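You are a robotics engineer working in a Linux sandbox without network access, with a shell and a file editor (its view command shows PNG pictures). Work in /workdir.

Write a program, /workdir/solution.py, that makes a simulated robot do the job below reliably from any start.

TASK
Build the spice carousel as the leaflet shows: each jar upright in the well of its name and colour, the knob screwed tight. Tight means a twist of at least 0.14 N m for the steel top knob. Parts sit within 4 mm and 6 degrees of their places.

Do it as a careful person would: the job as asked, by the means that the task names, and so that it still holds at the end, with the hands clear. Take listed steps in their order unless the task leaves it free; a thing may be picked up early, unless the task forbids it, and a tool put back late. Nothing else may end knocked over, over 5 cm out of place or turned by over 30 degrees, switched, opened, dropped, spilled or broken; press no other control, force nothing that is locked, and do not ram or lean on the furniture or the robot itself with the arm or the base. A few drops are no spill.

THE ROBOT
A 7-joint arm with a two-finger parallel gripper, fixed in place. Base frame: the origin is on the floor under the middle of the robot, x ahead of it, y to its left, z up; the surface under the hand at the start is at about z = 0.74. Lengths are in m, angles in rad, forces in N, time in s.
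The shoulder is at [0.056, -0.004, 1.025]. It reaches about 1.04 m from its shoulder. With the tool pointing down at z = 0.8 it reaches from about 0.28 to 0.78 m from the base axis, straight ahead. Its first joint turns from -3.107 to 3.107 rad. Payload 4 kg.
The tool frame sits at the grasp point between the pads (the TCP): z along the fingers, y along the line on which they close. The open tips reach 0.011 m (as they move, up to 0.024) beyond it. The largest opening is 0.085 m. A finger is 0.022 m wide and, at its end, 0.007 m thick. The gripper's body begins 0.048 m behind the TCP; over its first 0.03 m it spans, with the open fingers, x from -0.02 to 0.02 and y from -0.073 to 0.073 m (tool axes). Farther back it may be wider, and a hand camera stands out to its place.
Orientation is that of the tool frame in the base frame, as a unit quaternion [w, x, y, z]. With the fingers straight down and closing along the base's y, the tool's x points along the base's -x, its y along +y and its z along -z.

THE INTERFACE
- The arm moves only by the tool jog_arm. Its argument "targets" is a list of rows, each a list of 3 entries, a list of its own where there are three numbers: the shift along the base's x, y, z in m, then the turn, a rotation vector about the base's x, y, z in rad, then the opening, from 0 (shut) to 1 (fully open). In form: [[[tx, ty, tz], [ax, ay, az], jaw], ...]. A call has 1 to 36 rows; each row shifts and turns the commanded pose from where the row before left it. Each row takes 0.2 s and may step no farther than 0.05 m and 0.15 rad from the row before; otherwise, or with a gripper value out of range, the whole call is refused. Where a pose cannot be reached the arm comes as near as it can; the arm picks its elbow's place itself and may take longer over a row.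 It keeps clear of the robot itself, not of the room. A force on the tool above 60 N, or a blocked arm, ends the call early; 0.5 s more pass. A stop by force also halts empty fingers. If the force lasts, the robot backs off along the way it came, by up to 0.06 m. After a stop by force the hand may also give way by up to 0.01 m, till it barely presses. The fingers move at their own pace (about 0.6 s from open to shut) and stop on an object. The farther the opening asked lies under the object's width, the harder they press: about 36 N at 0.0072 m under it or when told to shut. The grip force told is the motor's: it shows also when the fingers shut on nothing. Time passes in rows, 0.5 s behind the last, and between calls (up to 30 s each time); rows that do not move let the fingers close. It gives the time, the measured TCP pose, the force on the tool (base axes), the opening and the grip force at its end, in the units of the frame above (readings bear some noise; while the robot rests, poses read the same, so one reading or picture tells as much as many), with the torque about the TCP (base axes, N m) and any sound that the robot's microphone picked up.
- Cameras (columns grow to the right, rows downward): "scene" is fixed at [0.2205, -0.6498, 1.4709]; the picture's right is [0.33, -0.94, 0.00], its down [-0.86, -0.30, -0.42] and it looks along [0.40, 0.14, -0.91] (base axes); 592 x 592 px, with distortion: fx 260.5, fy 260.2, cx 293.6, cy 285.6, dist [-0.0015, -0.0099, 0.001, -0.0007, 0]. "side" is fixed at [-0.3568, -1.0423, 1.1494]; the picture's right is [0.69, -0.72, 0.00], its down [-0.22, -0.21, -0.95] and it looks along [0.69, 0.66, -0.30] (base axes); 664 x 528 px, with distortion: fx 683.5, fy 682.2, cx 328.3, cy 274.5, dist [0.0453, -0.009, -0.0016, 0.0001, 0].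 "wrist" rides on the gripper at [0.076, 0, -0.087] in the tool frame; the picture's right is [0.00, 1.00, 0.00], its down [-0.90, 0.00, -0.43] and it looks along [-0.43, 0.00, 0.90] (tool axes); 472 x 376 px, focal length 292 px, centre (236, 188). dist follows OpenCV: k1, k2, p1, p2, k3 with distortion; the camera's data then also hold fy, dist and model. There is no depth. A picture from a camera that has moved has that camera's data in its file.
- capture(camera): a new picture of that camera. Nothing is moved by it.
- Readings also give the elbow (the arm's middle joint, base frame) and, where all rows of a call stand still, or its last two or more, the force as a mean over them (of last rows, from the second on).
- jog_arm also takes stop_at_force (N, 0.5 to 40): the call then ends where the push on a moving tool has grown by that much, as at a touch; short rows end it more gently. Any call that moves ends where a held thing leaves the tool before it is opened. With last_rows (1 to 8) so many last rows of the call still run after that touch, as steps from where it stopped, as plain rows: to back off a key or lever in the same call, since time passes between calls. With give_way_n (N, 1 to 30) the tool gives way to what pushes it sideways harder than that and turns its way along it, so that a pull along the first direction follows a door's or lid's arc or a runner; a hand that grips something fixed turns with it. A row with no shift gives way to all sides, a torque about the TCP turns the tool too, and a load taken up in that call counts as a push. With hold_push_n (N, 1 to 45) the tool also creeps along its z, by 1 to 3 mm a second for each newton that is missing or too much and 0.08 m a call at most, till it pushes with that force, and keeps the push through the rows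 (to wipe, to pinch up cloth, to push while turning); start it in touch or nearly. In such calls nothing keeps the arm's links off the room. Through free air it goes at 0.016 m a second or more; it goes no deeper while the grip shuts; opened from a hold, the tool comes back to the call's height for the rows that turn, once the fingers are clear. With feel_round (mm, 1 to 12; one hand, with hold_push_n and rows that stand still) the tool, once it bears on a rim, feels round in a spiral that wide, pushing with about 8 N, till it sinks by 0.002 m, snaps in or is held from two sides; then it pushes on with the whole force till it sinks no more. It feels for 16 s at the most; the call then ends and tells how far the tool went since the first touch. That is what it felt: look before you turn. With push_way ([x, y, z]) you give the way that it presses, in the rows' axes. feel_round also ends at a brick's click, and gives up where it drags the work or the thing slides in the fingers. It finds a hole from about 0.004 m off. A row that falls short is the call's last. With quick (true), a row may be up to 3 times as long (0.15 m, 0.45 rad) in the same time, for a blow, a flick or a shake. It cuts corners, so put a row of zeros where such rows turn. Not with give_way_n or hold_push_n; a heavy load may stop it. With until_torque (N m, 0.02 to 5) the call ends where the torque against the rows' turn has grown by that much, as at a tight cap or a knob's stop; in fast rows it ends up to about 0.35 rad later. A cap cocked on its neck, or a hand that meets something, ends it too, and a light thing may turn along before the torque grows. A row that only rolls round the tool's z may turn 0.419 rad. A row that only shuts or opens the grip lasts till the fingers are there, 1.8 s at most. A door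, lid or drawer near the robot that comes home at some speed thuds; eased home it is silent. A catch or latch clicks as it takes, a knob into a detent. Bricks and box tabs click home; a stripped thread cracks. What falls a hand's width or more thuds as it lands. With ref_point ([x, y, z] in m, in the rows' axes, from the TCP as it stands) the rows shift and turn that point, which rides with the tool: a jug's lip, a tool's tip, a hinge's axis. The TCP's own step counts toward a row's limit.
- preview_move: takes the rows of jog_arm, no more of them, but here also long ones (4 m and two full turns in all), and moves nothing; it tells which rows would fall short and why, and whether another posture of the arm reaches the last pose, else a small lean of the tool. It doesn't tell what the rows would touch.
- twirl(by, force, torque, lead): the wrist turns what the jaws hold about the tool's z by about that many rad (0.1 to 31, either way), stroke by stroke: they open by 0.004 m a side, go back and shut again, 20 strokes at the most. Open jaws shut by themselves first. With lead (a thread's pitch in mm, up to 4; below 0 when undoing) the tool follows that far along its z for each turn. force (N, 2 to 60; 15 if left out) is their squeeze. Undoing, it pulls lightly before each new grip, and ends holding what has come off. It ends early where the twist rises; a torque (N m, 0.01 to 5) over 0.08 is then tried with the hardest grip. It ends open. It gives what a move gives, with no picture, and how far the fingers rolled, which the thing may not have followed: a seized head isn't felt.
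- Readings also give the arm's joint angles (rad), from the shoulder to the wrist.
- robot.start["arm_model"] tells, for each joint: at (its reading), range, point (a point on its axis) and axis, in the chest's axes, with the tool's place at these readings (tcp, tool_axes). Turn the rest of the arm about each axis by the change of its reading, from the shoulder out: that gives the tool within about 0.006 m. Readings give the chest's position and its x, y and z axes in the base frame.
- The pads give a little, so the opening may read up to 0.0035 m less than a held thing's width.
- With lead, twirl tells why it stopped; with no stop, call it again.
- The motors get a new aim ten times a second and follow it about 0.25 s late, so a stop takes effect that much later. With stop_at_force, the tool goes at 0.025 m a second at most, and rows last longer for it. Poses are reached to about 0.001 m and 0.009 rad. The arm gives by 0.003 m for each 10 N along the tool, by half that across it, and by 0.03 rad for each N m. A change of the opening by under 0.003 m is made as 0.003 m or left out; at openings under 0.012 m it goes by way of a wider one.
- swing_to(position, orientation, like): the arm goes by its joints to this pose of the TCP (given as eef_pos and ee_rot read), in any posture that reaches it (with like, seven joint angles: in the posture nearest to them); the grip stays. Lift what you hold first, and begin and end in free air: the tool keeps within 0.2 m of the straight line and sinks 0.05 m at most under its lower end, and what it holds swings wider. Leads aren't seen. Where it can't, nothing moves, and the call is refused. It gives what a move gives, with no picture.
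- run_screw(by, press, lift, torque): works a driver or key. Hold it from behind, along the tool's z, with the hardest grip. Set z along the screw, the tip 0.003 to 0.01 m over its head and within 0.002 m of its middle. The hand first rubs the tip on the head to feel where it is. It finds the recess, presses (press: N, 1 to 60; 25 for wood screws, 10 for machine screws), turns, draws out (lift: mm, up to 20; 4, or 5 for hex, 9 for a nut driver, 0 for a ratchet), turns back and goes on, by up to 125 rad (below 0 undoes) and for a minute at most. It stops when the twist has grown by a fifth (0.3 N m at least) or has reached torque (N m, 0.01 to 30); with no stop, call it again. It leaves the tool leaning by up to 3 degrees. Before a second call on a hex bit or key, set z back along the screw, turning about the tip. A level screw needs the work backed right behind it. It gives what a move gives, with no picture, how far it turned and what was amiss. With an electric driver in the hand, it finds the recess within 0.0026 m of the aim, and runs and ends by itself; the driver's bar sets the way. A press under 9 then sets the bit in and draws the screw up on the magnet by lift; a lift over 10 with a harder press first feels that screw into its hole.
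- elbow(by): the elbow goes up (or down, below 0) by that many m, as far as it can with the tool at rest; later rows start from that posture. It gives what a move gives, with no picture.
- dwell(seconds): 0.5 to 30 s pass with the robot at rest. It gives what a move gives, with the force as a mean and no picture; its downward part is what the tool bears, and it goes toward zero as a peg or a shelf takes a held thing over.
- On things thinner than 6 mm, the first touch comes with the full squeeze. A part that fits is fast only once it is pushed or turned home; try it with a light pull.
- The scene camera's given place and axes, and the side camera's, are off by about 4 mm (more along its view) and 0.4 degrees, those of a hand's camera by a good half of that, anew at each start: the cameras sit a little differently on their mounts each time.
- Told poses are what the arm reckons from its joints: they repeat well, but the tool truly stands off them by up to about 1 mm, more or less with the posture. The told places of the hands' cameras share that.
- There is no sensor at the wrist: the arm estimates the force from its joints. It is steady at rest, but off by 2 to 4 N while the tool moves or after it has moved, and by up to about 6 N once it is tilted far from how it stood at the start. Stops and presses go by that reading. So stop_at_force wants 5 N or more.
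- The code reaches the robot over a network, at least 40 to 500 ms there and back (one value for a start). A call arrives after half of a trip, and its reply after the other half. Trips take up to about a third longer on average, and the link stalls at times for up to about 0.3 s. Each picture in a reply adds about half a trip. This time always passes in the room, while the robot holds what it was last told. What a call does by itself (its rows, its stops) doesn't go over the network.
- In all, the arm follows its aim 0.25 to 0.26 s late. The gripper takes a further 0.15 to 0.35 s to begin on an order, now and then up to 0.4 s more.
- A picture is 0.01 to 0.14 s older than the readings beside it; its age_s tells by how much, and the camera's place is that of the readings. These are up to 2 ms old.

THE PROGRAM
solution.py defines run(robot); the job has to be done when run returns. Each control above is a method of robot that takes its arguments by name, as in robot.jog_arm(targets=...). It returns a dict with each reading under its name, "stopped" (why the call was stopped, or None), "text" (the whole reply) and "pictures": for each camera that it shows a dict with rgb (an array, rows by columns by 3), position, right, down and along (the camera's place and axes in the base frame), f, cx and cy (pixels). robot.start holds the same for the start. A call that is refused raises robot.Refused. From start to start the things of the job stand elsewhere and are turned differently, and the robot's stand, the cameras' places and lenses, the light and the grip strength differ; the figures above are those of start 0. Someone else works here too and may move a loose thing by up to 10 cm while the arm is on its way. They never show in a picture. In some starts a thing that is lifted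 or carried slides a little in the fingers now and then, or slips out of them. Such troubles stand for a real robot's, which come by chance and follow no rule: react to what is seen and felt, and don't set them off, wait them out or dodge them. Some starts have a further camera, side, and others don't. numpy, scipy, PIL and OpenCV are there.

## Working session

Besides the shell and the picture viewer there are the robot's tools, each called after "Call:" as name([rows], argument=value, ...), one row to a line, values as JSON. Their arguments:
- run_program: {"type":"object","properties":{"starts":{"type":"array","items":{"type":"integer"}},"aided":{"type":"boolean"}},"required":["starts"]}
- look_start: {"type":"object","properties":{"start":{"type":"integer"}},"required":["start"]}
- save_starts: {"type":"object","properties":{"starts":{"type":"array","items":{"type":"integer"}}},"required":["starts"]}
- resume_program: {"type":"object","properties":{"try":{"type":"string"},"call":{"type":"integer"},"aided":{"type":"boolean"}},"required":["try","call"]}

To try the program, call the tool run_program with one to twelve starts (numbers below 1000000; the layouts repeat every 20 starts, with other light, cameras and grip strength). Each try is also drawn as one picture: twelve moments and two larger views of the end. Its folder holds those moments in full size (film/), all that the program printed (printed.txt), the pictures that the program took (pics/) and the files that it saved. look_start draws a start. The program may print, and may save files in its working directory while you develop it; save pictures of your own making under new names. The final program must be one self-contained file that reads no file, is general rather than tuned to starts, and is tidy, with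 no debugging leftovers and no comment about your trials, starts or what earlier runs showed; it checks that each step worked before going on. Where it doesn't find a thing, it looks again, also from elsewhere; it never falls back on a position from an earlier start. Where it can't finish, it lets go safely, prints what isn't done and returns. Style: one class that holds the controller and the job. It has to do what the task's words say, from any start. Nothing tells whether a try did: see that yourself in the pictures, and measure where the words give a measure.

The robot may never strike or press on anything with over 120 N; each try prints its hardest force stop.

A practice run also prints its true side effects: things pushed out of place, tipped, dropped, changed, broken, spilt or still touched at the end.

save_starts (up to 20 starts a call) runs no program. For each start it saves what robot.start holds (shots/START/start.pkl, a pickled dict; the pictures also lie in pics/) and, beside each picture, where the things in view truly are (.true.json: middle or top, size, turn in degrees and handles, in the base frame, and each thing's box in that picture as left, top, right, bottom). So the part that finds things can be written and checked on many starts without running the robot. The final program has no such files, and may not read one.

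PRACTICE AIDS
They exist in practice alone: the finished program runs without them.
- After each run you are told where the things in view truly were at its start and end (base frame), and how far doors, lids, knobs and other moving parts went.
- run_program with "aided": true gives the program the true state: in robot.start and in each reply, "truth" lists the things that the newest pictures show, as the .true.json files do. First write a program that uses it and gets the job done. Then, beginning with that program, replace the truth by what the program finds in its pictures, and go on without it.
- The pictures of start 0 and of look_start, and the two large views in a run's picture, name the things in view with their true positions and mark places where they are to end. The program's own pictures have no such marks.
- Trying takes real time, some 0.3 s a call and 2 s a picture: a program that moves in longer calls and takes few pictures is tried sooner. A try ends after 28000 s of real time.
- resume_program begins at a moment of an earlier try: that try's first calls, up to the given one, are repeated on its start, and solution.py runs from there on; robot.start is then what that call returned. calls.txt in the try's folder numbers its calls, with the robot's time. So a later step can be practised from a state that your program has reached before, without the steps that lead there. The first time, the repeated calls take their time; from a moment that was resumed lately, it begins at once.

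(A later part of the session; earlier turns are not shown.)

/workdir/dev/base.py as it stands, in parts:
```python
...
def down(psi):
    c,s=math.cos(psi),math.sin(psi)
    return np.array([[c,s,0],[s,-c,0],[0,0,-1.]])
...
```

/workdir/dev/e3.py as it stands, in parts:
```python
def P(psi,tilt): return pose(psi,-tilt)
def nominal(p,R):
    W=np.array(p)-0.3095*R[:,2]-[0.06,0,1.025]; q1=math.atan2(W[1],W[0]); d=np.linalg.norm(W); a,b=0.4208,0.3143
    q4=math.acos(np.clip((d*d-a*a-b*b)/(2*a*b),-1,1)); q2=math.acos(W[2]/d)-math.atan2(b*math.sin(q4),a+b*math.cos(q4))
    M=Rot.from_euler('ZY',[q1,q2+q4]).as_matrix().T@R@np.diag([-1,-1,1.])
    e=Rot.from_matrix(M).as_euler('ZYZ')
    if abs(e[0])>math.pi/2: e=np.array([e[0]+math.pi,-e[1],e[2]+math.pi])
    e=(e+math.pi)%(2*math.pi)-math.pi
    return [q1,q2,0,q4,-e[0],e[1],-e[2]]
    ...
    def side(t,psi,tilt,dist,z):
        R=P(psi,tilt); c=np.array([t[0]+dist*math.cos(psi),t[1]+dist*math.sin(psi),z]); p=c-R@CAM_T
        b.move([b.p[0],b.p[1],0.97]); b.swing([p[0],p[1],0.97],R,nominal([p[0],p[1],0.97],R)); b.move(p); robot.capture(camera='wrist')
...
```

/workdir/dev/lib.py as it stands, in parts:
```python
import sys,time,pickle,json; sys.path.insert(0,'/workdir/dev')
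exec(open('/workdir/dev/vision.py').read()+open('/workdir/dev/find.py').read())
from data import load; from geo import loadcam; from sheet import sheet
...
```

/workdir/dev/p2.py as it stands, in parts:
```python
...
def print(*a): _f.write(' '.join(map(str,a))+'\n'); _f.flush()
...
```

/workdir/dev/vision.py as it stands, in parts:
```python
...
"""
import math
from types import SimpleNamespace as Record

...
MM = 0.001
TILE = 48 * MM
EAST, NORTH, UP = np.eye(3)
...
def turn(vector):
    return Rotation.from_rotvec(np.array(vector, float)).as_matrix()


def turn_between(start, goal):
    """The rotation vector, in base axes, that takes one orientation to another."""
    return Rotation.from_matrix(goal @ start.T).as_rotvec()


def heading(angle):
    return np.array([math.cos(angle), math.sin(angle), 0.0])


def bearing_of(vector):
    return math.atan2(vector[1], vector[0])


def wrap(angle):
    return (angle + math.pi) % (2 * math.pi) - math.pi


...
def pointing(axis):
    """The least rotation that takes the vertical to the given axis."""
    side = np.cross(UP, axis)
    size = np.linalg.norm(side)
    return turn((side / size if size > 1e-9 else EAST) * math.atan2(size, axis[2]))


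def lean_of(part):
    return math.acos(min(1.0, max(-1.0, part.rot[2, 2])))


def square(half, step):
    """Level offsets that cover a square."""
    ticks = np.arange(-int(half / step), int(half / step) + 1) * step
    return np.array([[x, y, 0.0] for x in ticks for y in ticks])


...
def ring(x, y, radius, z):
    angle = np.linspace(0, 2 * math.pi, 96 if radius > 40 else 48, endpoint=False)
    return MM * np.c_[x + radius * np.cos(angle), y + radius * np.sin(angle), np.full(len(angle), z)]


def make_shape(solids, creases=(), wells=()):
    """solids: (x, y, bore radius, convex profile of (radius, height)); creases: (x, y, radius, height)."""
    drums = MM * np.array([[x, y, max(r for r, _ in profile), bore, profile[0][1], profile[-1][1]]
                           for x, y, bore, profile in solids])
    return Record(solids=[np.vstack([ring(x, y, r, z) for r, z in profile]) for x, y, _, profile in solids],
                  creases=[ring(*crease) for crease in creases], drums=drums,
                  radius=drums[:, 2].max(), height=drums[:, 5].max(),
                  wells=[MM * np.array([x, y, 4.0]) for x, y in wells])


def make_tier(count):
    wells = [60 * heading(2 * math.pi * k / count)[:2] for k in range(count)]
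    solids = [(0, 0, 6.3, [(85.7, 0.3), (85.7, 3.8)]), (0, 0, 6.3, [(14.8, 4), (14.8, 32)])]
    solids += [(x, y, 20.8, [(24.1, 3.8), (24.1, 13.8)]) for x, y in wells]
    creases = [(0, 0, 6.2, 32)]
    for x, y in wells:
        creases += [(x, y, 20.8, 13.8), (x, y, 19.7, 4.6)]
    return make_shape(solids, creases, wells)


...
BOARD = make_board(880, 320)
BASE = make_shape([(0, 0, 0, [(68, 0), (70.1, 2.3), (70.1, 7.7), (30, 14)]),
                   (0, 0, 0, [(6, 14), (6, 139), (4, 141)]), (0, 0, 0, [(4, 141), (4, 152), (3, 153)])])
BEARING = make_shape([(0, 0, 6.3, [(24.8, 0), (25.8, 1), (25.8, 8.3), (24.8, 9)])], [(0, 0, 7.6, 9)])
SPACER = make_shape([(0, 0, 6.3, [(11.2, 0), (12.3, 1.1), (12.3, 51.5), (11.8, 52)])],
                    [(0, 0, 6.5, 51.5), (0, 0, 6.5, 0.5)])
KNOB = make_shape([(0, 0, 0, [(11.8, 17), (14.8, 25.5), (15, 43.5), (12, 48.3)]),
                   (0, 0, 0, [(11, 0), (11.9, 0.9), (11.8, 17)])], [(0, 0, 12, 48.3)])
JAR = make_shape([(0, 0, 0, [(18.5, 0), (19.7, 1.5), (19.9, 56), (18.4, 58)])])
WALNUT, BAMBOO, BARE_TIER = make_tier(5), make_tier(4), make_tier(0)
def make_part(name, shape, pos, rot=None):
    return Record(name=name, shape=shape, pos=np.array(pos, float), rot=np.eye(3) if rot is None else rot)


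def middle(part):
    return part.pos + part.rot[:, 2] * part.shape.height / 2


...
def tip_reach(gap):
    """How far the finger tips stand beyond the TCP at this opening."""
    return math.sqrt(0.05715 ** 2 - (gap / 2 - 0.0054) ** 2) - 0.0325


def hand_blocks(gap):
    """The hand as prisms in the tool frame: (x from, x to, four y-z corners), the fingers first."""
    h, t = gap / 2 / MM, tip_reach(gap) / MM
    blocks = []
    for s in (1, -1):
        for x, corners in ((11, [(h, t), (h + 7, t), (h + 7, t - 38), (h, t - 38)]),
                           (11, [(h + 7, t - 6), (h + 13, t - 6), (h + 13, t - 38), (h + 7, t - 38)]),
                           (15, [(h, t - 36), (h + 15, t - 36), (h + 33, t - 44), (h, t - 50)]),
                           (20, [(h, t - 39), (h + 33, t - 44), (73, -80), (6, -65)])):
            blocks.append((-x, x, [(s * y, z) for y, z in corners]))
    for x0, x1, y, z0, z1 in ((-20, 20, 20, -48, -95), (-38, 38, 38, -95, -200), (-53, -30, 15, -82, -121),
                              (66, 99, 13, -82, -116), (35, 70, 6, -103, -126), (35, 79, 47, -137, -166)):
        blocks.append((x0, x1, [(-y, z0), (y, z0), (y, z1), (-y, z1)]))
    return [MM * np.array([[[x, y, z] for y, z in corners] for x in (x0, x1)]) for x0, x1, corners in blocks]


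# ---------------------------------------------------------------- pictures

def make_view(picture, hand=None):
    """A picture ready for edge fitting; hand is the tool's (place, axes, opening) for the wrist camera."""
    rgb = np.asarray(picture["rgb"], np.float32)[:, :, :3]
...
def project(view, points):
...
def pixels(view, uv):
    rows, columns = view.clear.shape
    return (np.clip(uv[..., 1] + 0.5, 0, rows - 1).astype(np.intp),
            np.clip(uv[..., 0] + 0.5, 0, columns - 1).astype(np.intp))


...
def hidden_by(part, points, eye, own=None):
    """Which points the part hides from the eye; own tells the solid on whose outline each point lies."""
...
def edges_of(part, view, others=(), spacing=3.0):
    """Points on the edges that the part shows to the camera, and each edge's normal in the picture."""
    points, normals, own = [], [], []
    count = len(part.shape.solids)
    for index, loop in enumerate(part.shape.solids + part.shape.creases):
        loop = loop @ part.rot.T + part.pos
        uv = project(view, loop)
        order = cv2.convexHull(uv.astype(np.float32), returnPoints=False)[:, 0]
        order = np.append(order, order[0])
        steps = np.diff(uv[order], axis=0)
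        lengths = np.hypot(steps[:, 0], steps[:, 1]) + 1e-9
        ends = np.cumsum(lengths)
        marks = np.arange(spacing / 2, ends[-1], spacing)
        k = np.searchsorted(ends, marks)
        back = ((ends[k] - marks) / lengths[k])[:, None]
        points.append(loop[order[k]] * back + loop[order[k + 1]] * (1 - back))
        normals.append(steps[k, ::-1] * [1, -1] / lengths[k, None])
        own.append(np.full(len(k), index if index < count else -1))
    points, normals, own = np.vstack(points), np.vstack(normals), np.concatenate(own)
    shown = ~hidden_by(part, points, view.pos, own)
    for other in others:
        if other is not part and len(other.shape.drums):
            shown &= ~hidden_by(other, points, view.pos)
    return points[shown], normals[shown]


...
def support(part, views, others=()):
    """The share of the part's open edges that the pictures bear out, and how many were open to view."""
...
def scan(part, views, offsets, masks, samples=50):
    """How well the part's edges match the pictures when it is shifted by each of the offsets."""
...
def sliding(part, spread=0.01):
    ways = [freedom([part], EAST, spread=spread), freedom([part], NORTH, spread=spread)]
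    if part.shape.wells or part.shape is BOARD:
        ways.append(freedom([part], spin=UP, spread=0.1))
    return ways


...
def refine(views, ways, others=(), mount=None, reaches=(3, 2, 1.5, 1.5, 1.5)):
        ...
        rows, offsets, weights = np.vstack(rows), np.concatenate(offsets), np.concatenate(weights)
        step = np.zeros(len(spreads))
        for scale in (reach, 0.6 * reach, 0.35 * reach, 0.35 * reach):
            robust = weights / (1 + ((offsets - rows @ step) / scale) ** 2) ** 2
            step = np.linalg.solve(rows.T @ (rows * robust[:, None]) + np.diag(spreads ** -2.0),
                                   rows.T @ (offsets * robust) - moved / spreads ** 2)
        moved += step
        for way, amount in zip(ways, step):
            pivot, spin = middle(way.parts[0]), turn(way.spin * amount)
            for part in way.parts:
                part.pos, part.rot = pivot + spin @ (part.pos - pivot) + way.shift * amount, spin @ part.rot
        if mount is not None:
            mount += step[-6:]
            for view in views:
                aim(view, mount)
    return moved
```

View /workdir/v/a.png

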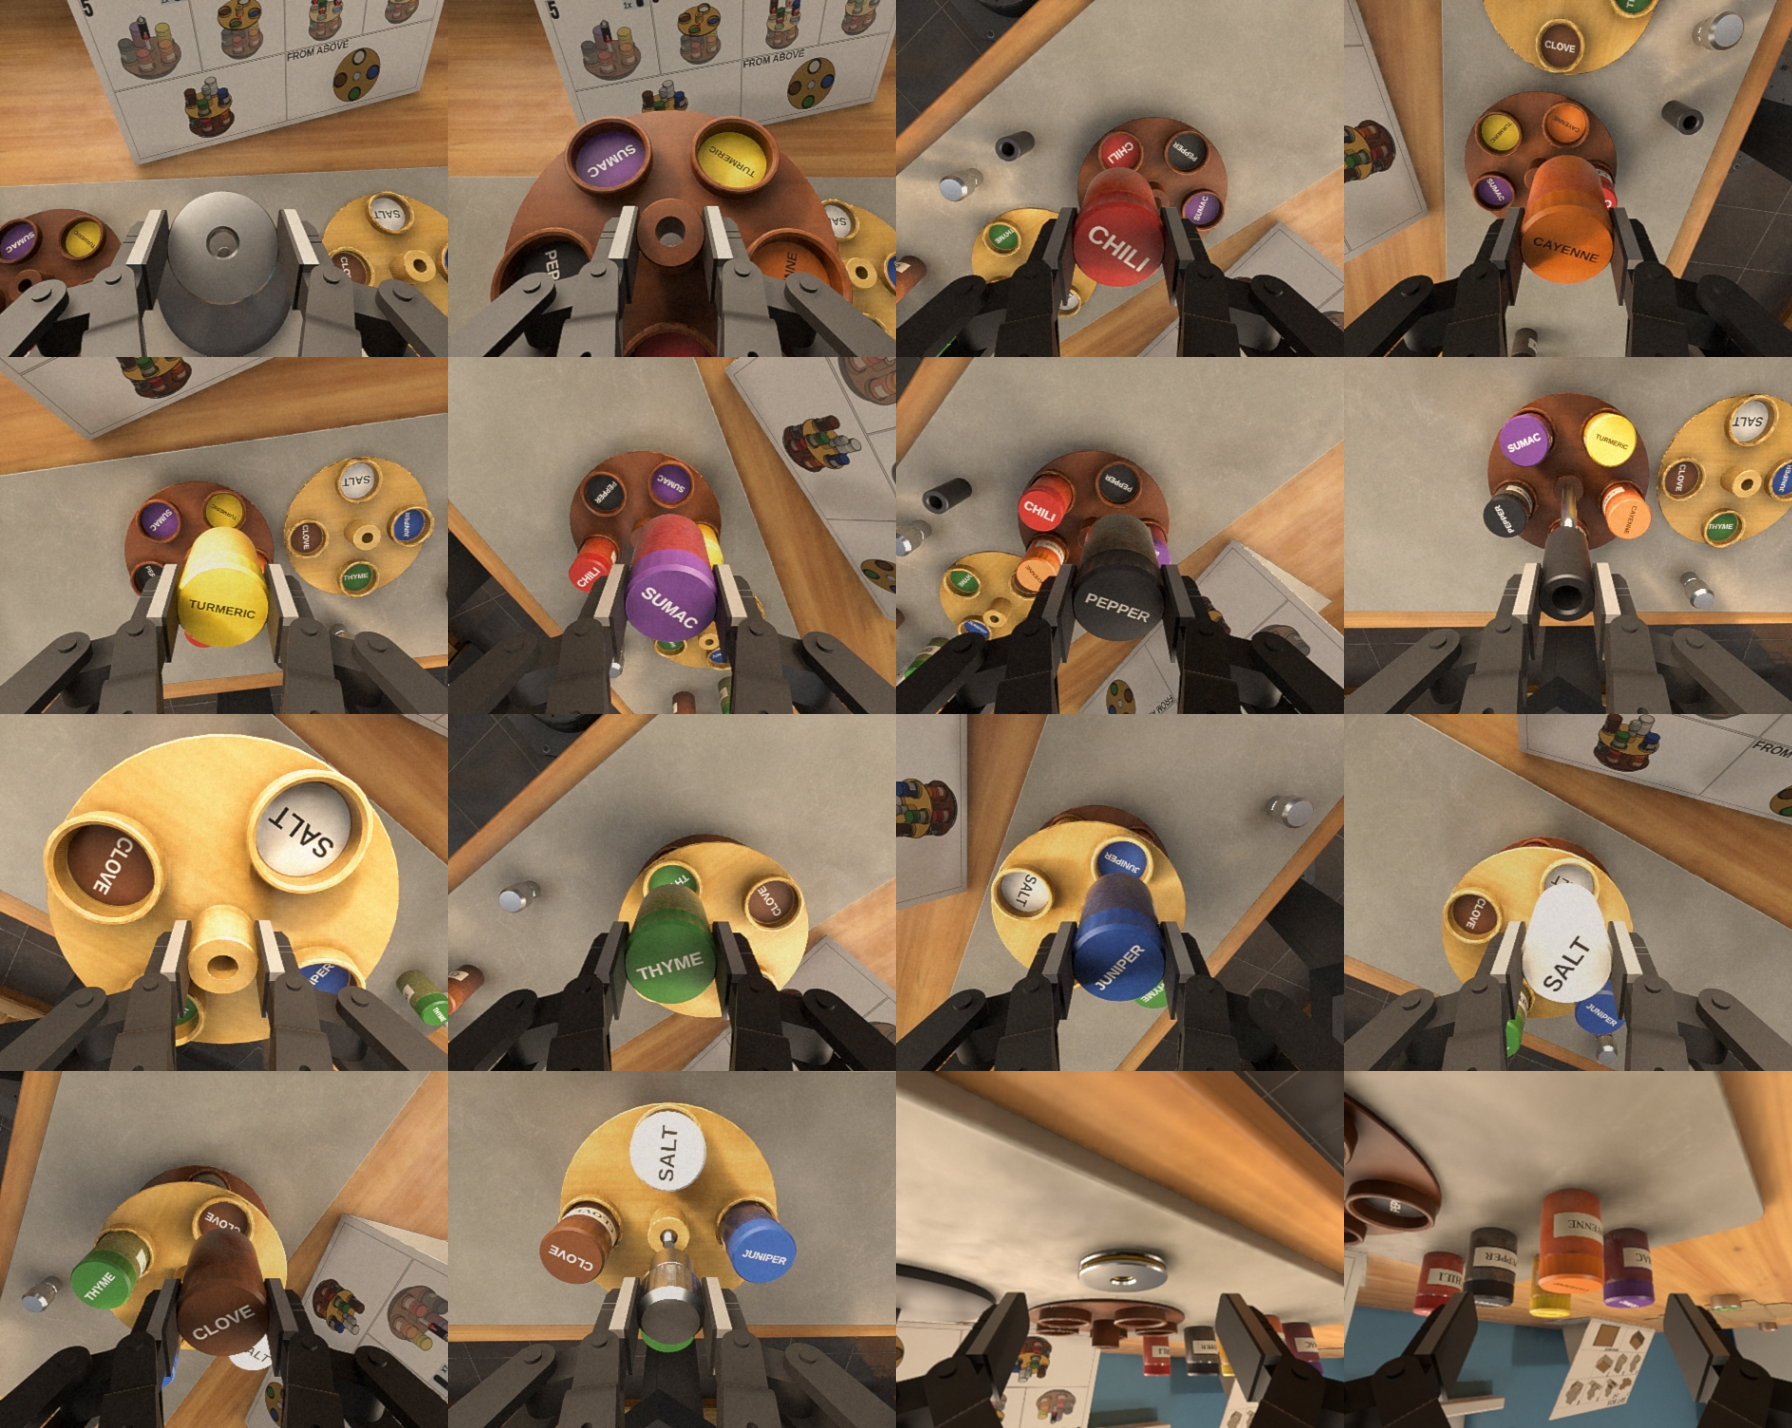

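```bash
cd /workdir; python - <<'EOF'
s=open('dev/vision.py').read()
old=s[s.index("def make_shape("):s.index("def make_tier(")]
new='''def make_shape(solids, creases=(), wells=()):
    """solids: (x, y, bore radius, convex profile of (radius, height)); creases: (x, y, radius, height)."""
    drums = MM * np.array([[x, y, max(r for r, _ in profile), bore, profile[0][1], profile[-1][1]]
                           for x, y, bore, profile in solids])
    slices = np.array([[x, y, z, np.interp(z, *np.array(profile).T[::-1])] for x, y, _, profile in solids
                       for z in np.linspace(profile[0][1], profile[-1][1], 5)])
    return Record(solids=[np.vstack([ring(x, y, r, z) for r, z in profile]) for x, y, _, profile in solids],
                  creases=[ring(*crease) for crease in creases], drums=drums, slices=MM * slices,
                  cloud=np.vstack([ring(x, y, r, z)[::2] for x, y, z, top in slices for r in np.arange(top, 5, -12)]),
                  radius=drums[:, 2].max(), height=drums[:, 5].max(),
                  wells=[MM * np.array([x, y, 4.0]) for x, y in wells])


'''
s=s.replace(old,new)
s=s.replace('''def middle(part):
    return part.pos + part.rot[:, 2] * part.shape.height / 2
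''','''def copy_of(part):
    return Record(**vars(part))


def middle(part):
    return part.pos + part.rot[:, 2] * part.shape.height / 2


def points_of(part):
    return part.shape.cloud @ part.rot.T + part.pos


def turn_about(parts, pivot, spin):
    for part in parts:
        part.pos, part.rot = pivot + spin @ (part.pos - pivot), spin @ part.rot


def flipped(part):
    other = copy_of(part)
    turn_about([other], middle(part), turn(math.pi * part.rot[:, 0]))
    return other


def overlap(part, other):
    """The share of the part that lies inside the other one."""
    local, drums = (points_of(part) - other.pos) @ other.rot, other.shape.drums
    off = np.linalg.norm(local[:, None, :2] - drums[:, :2], axis=2)
    within = (local[:, 2:] > drums[:, 4] + MM) & (local[:, 2:] < drums[:, 5] - MM)
    return (within & (off < drums[:, 2] - MM) & (off > drums[:, 3])).any(1).mean()
''')
s=s.replace('''            pivot, spin = middle(way.parts[0]), turn(way.spin * amount)
            for part in way.parts:
                part.pos, part.rot = pivot + spin @ (part.pos - pivot) + way.shift * amount, spin @ part.rot
''','''            turn_about(way.parts, middle(way.parts[0]), turn(way.spin * amount))
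            for part in way.parts:
                part.pos = part.pos + way.shift * amount
''')
s=s.replace('''    if part.shape.wells or part.shape is BOARD:
''','''    if part.shape.wells or part.shape is BOARD or lean_of(part) > 0.3:
''')
s=s.replace("(35, 79, 47, -137, -166)):","(35, 79, 47, -137, -166),\n                              (-46, 46, 46, -200, -350)):")
s=s.replace('''

# ---------------------------------------------------------------- pictures
''','''

@functools.lru_cache(maxsize=None)
def hand_points(gap):
    """Points that fill the hand, in the tool frame."""
    points = []
    for index, block in enumerate(hand_blocks(gap)):
        cube = block[:, [0, 1, 3, 2]].reshape(2, 2, 2, 3)
        sizes = [np.linalg.norm(np.diff(cube, axis=k), axis=3).max() for k in range(3)]
        ticks = [np.linspace(0, 1, 2 + int(size / (7 * MM if index < 12 else 14 * MM))) for size in sizes]
        points.append(np.einsum("ia,jb,kc,abcd->ijkd", *(np.c_[1 - t, t] for t in ticks), cube).reshape(-1, 3))
    return np.vstack(points)


# ---------------------------------------------------------------- pictures
''').replace("import math\n","import functools\nimport math\n")
s=s.replace("if other is not part and len(other.shape.drums):","if other.name != part.name and len(other.shape.drums):")
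open('dev/vision.py','w').write(s)
EOF
cat > dev/find.py <<'EOF'


# ---------------------------------------------------------------- finding things

def sample(view, points):
    """The colours at the points, and which of the points lie in the usable picture."""
    at = pixels(view, project(view, points))
    return view.image[at], (view.clear[at] > 0) & ((points - view.pos) @ view.axes[2] > 0.02)


def find_board(views, level):
    """The grey board, by its outline against the warmer table top; its y axis points to the robot."""
    cell, band = 5 * MM, 3
    plan = square(1.2, cell) + level * UP
    size = math.isqrt(len(plan))
    warmth, seen = np.zeros(len(plan)), np.zeros(len(plan))
    for view in views:
        colour, usable = sample(view, plan)
        warmth += usable * np.clip((colour[:, 0] - colour[:, 2]) / (colour.sum(1) + 30), -0.05, 0.25)
        seen += usable
    warmth = np.where(seen > 0, warmth / np.maximum(seen, 1), 0.1).reshape(size, size).T.astype(np.float32)
    length, width = np.round(2 * BOARD.half / cell).astype(int) + 1
    outer = np.pad(np.zeros((width, length), np.float32), band, constant_values=1)
    inner = np.pad(np.pad(np.zeros((width - 2 * band, length - 2 * band), np.float32), band, constant_values=1), band)
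    kernel = outer / outer.sum() - inner / inner.sum()
    best = (-1.0, 0.0, None)
    for degrees in np.arange(0, 180, 1.5):
        warp = cv2.getRotationMatrix2D((size // 2, size // 2), degrees, 1)
        match = cv2.filter2D(cv2.warpAffine(warmth, warp, (size, size)), -1, kernel)
        _, contrast, _, spot = cv2.minMaxLoc(match)
        if contrast > best[0]:
            best = (contrast, math.radians(degrees), (np.array(spot) - size // 2) * cell)
    contrast, angle, spot = best
    centre = turn(angle * UP) @ [*spot, level]
    if heading(angle + math.pi / 2) @ centre > 0:
        angle += math.pi
    return make_part("board", BOARD, centre, turn(angle * UP)), contrast


def inset(board, points):
    """How far inside the board's edge the points lie."""
    return (BOARD.half - np.abs((points - board.pos) @ board.rot)[..., :2]).min(-1)


def unexplained(view, parts):
    """The usable picture less the edges of the parts that are known."""
    lines = np.zeros_like(view.clear)
    for part in parts:
        lines[pixels(view, project(view, edges_of(part, view, parts, 1.0)[0]))] = 1
    return view.clear * (1 - cv2.dilate(lines, np.ones((5, 5), np.uint8)))


def stances(shape, leans, levels):
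    """Orientations of a shape at these leans, each with the height of its middle when it rests on a level."""
    slim = shape.height > 2 * shape.radius
    for lean in leans:
        if slim or lean < 0.7:
            count = 1 + int(math.sin(lean) * (16 if slim else 20))
            sweep = math.pi if lean > 1.5 and shape is not KNOB else 2 * math.pi
            rise = shape.height / 2 * math.cos(lean) + shape.radius * math.sin(lean)
            for k in range(count):
                yield from ((turn(lean * heading(sweep * k / count)), level + rise) for level in levels)


def candidates(shape, postures, spots, views, masks, count):
    """The likeliest poses of a shape round the spots, among the given stances."""
    offsets, found = square(TILE / 2, 3 * MM), []
    for rot, height in postures:
        for spot in spots:
            part = make_part("", shape, [*spot[:2], height] - rot[:, 2] * shape.height / 2, rot)
            scores = scan(part, views, offsets, masks)
            part.pos = part.pos + offsets[scores.argmax()]
            found.append((scores.max(), part))
    chosen = []
    for _, part in sorted(found, key=lambda item: -item[0]):
        ends = [(part.pos - one.pos, middle(part) - middle(one)) for one in chosen]
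        if len(chosen) < count and all(np.abs(shift).max() > 8 * MM for shift in ends):
            chosen.append(part)
    return chosen


def spin_to_wells(group, views, others):
    """Turns a tier, the first of the group, and what it bears till the rims of its wells fit the pictures."""
    tier, best = group[0], (-1.0, 0.0)
    half = math.pi / len(tier.shape.wells)
    for angle in np.arange(-half, half, 0.035):
        trial = copy_of(tier)
        trial.rot = tier.rot @ turn(angle * UP)
        best = max(best, (support(trial, views, others)[0], angle))
    turn_about(group, tier.pos, turn(best[1] * tier.rot[:, 2]))


def open_colours(view, points, parts):
    """The colours at those points that the camera sees."""
    colours, usable = sample(view, points)
    for part in parts:
        usable &= ~hidden_by(part, points, view.pos)
    return colours[usable]


def tint(points, views, board, parts):
    """The colour of a patch as a share of the grey of the board near it; None where no picture shows it."""
    ground = square(0.13, 0.01) + [*points.mean(0)[:2], board.pos[2]]
    ground = ground[inset(board, ground) > 5 * MM]
    shares = []
    for view in views:
        colours, greys = open_colours(view, points, parts), open_colours(view, ground, parts)
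        if len(colours) and len(greys) > 10:
            shares.append(colours / np.percentile(greys, 70, axis=0))
    return np.median(np.vstack(shares), axis=0) if shares else None


def mismatch(shade, spice):
    """How unlike a spice's colour a tint is, allowing for more or less light and for white glare."""
    if shade is None:
        return 0.0
    colour = np.array(COLOURS[spice])
    error = shade - (0.9 * colour + 0.08)
    spread = 0.04 ** 2 * np.eye(3) + 0.22 ** 2 * np.outer(colour, colour) + 0.14 ** 2
    return math.log1p(error @ np.linalg.solve(spread, error) / 3)


def lid_mismatches(jar, spices, views, board, parts):
    """For each spice, how unlike its colour the top and the side of the jar's lid are."""
    parts = [part for part in parts if part is not jar] + [jar]
    patches = ring(0, 0, 14, 59), np.vstack([ring(0, 0, 20.7, 49.5), ring(0, 0, 20.7, 52)])
    shades = [tint(patch @ jar.rot.T + jar.pos, views, board, parts) for patch in patches]
    return [sum(mismatch(shade, spice) for shade in shades) for spice in spices]


def name_wells(tier, spices, views, board, parts):
    """Which well of the tier, by the colour of its floor, is for which spice."""
    wells = tier.shape.wells
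    shades = [tint((ring(0, 0, 14, 1) + well) @ tier.rot.T + tier.pos, views, board, parts) for well in wells]
    _, order = linear_sum_assignment([[mismatch(shade, spice) for spice in spices] for shade in shades])
    return {spices[k]: well for k, well in zip(order, wells)}
EOF
cat > dev/plan.py <<'EOF'


# ---------------------------------------------------------------- the arm and its ways

def downward(facing, tilt=0.0):
    """The tool pointing down with its camera on the side that it faces, then tilted toward that side."""
    c, s = math.cos(facing), math.sin(facing)
    return np.array([[c, s, 0], [s, -c, 0], [0, 0, -1.0]]) @ turn(tilt * NORTH)


def posture(pos, rot):
    """The joint angles for a tool pose, with the elbow up and the wrist bent down."""
    wrist = pos - HAND_LENGTH * rot[:, 2] - SHOULDER
    span = np.linalg.norm(wrist)
    bend = math.acos(np.clip((span ** 2 - UPPER_ARM ** 2 - FOREARM ** 2) / (2 * UPPER_ARM * FOREARM), -1, 1))
    lift = math.acos(wrist[2] / span) - math.atan2(FOREARM * math.sin(bend), UPPER_ARM + FOREARM * math.cos(bend))
    hand = (turn(bearing_of(wrist) * UP) @ turn((lift + bend) * NORTH)).T @ rot
    return np.array([bearing_of(wrist), lift, 0.0, bend, -bearing_of(hand[:, 2]),
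                     math.acos(np.clip(hand[2, 2], -1, 1)), math.atan2(hand[2, 1], hand[2, 0])])


def reachable(pos, rot, reserve=0.0):
    """Whether the arm takes this pose with every joint off its limits and the wrist never straight."""
    low, high = np.array([0.3, -2.1, 0.2, -2.85]), np.array([2.45, 2.1, 2.0, 2.85])
    joints = posture(pos, rot)[3:]
    return bool(((joints > low + reserve) & (joints < high - reserve)).all())


def blend(start, goal, shares):
    """Orientations on the way from one tool pose to another that don't wind up the last joint."""
    ends = []
    for pos, rot in (start, goal):
        slant = pointing(-rot[:, 2])
        swing = posture(pos, rot)[0]
        facing = swing + wrap(bearing_of((slant.T @ rot)[:, 0]) - swing)
        ends.append(np.r_[facing, turn_between(np.eye(3), downward(facing).T @ rot)])
    mixes = [ends[0] + share * (ends[1] - ends[0]) for share in shares]
    return [downward(mix[0]) @ turn(mix[1:]) for mix in mixes]


def cells(board, points):
    """Where the points lie on a relief, as rows and columns."""
    index = np.round(((points - board.pos) @ board.rot[:, :2] + RELIEF_HALF) / RELIEF_CELL).astype(np.intp)
    index = np.clip(index, 0, np.round(2 * RELIEF_HALF / RELIEF_CELL).astype(np.intp))
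    return index[..., 1], index[..., 0]


def relief(board, parts, margin):
    """A map of how high things stand, each widened by the margin; the leaflet leans back behind the board."""
    x, y = np.meshgrid(*(np.arange(-half, half + RELIEF_CELL / 2, RELIEF_CELL) for half in RELIEF_HALF))
    ground = board.pos[2] - BOARD_THICKNESS * ((np.abs(x) > BOARD.half[0]) | (np.abs(y) > BOARD.half[1]))
    ground += np.clip((-y - BOARD.half[1] - LEAFLET_GAP) * LEAFLET_SLOPE, 0, LEAFLET_HEIGHT)
    columns = []
    for part in parts:
        centres, radii = part.shape.slices[:, :3] @ part.rot.T + part.pos, part.shape.slices[:, 3]
        columns += zip(centres[:, 2] + radii * math.sin(lean_of(part)), *cells(board, centres), radii)
    tops = np.zeros(x.shape, np.float32)
    for top, row, column, radius in sorted(columns):
        cv2.circle(tops, (int(column), int(row)), round((radius + margin) / RELIEF_CELL), float(top), -1)
    return np.maximum(ground, tops)


def headroom(heights, board, points):
    return (points[:, 2] - heights[cells(board, points)]).min()


def route(board, heights, start, goal):
    """Level points from start to goal that keep, where they can, over the bare board."""
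    step = 12 * MM
    x, y = np.meshgrid(*(np.arange(-half - 0.1, half + 0.1, step) for half in BOARD.half))
    nodes = np.c_[x.ravel(), y.ravel()] @ board.rot[:, :2].T + board.pos
    toll = 1 + 150 * np.clip(heights[cells(board, nodes)] - board.pos[2], 0, 0.1) + 8 * (inset(board, nodes) < 0.02)
    toll += 20 * (np.linalg.norm((nodes - SHOULDER)[:, :2], axis=1) > 0.67)
    first, second = cKDTree(nodes).query_pairs(2.3 * step, output_type="ndarray").T
    costs = np.linalg.norm(nodes[first] - nodes[second], axis=1) * (toll[first] + toll[second])
    graph = coo_matrix((costs, (first, second)), shape=(len(nodes),) * 2)
    source, node = (np.linalg.norm((nodes - end)[:, :2], axis=1).argmin() for end in (goal, start))
    _, toward_goal = dijkstra(graph, directed=False, indices=source, return_predecessors=True)
    points = [start[:2]]
    while node != source and toward_goal[node] != source:
        node = toward_goal[node]
        points.append(nodes[node, :2])
    points = np.array(points + [goal[:2]])
    points[1:-1] = (points[:-2] + 2 * points[1:-1] + points[2:]) / 4
    lengths = np.r_[0, np.cumsum(np.linalg.norm(np.diff(points, axis=0), axis=1))]
    marks = np.linspace(0, lengths[-1], 3 + int(lengths[-1] / step))
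    return np.c_[np.interp(marks, lengths, points[:, 0]), np.interp(marks, lengths, points[:, 1]), 0 * marks]


def grasp_pose(part, facing, tilt):
    """The tool pose that holds the part, with facing and tilt taken in the part's own axes."""
    grip = GRIPS[id(part.shape)]
    rot = part.rot @ downward(facing, tilt)
    return part.pos + grip.height * part.rot[:, 2] - rot @ [grip.aside, 0, tip_reach(grip.width) - grip.depth], rot


def backed_off(pos, rot):
    return pos - BACK_OFF * rot[:, 2], rot


def raised(pos, rot, height):
    return np.array([pos[0], pos[1], max(pos[2], height)]), rot
EOF
python - <<'EOF'
import sys; sys.path.insert(0,'/workdir/dev')
import os; os.chdir('/workdir')
exec(open('dev/vision.py').read()+open('dev/find.py').read()+open('dev/plan.py').read())
SHOULDER = np.array([0.06, 0.0, 1.025]); UPPER_ARM, FOREARM, HAND_LENGTH = 0.4208, 0.3143, 0.3095
print(posture(np.array([0.3486, -0.2993, 1.0153]),downward(math.pi)).round(3))
e=open('dev/e3.py').read(); Rot=Rotation; exec(e[e.index('def nominal'):e.index('def run')])
for f,t in ((0.5,0.87),(-2,0.87),(-1,0.2)):
    print(posture(np.array([0.44,-0.45,0.8]),downward(f,t)).round(3),np.round(nominal([0.44,-0.45,0.8],downward(f,t)),3))
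print(len(hand_points(0.052)),[len(s.cloud) for s in (BASE,BEARING,WALNUT,JAR,KNOB,SPACER)])
EOF
```

```text
[-0.804  0.287  0.     1.62  -0.     1.234 -2.338]
[-1.274  1.075  0.     1.295 -0.929  1.208  2.323] [-1.274  1.075  0.     1.295 -0.929  1.208  2.323]
[-0.456  0.989  0.     1.537  1.136  1.002 -2.387] [-0.456  0.989  0.     1.537  1.136  1.002 -2.387]
[-0.854  0.794  0.     1.536  0.05   0.614 -0.184] [-0.854  0.794  0.     1.536  0.05   0.614 -0.184]
6270 [960, 240, 2640, 240, 240, 120]
```

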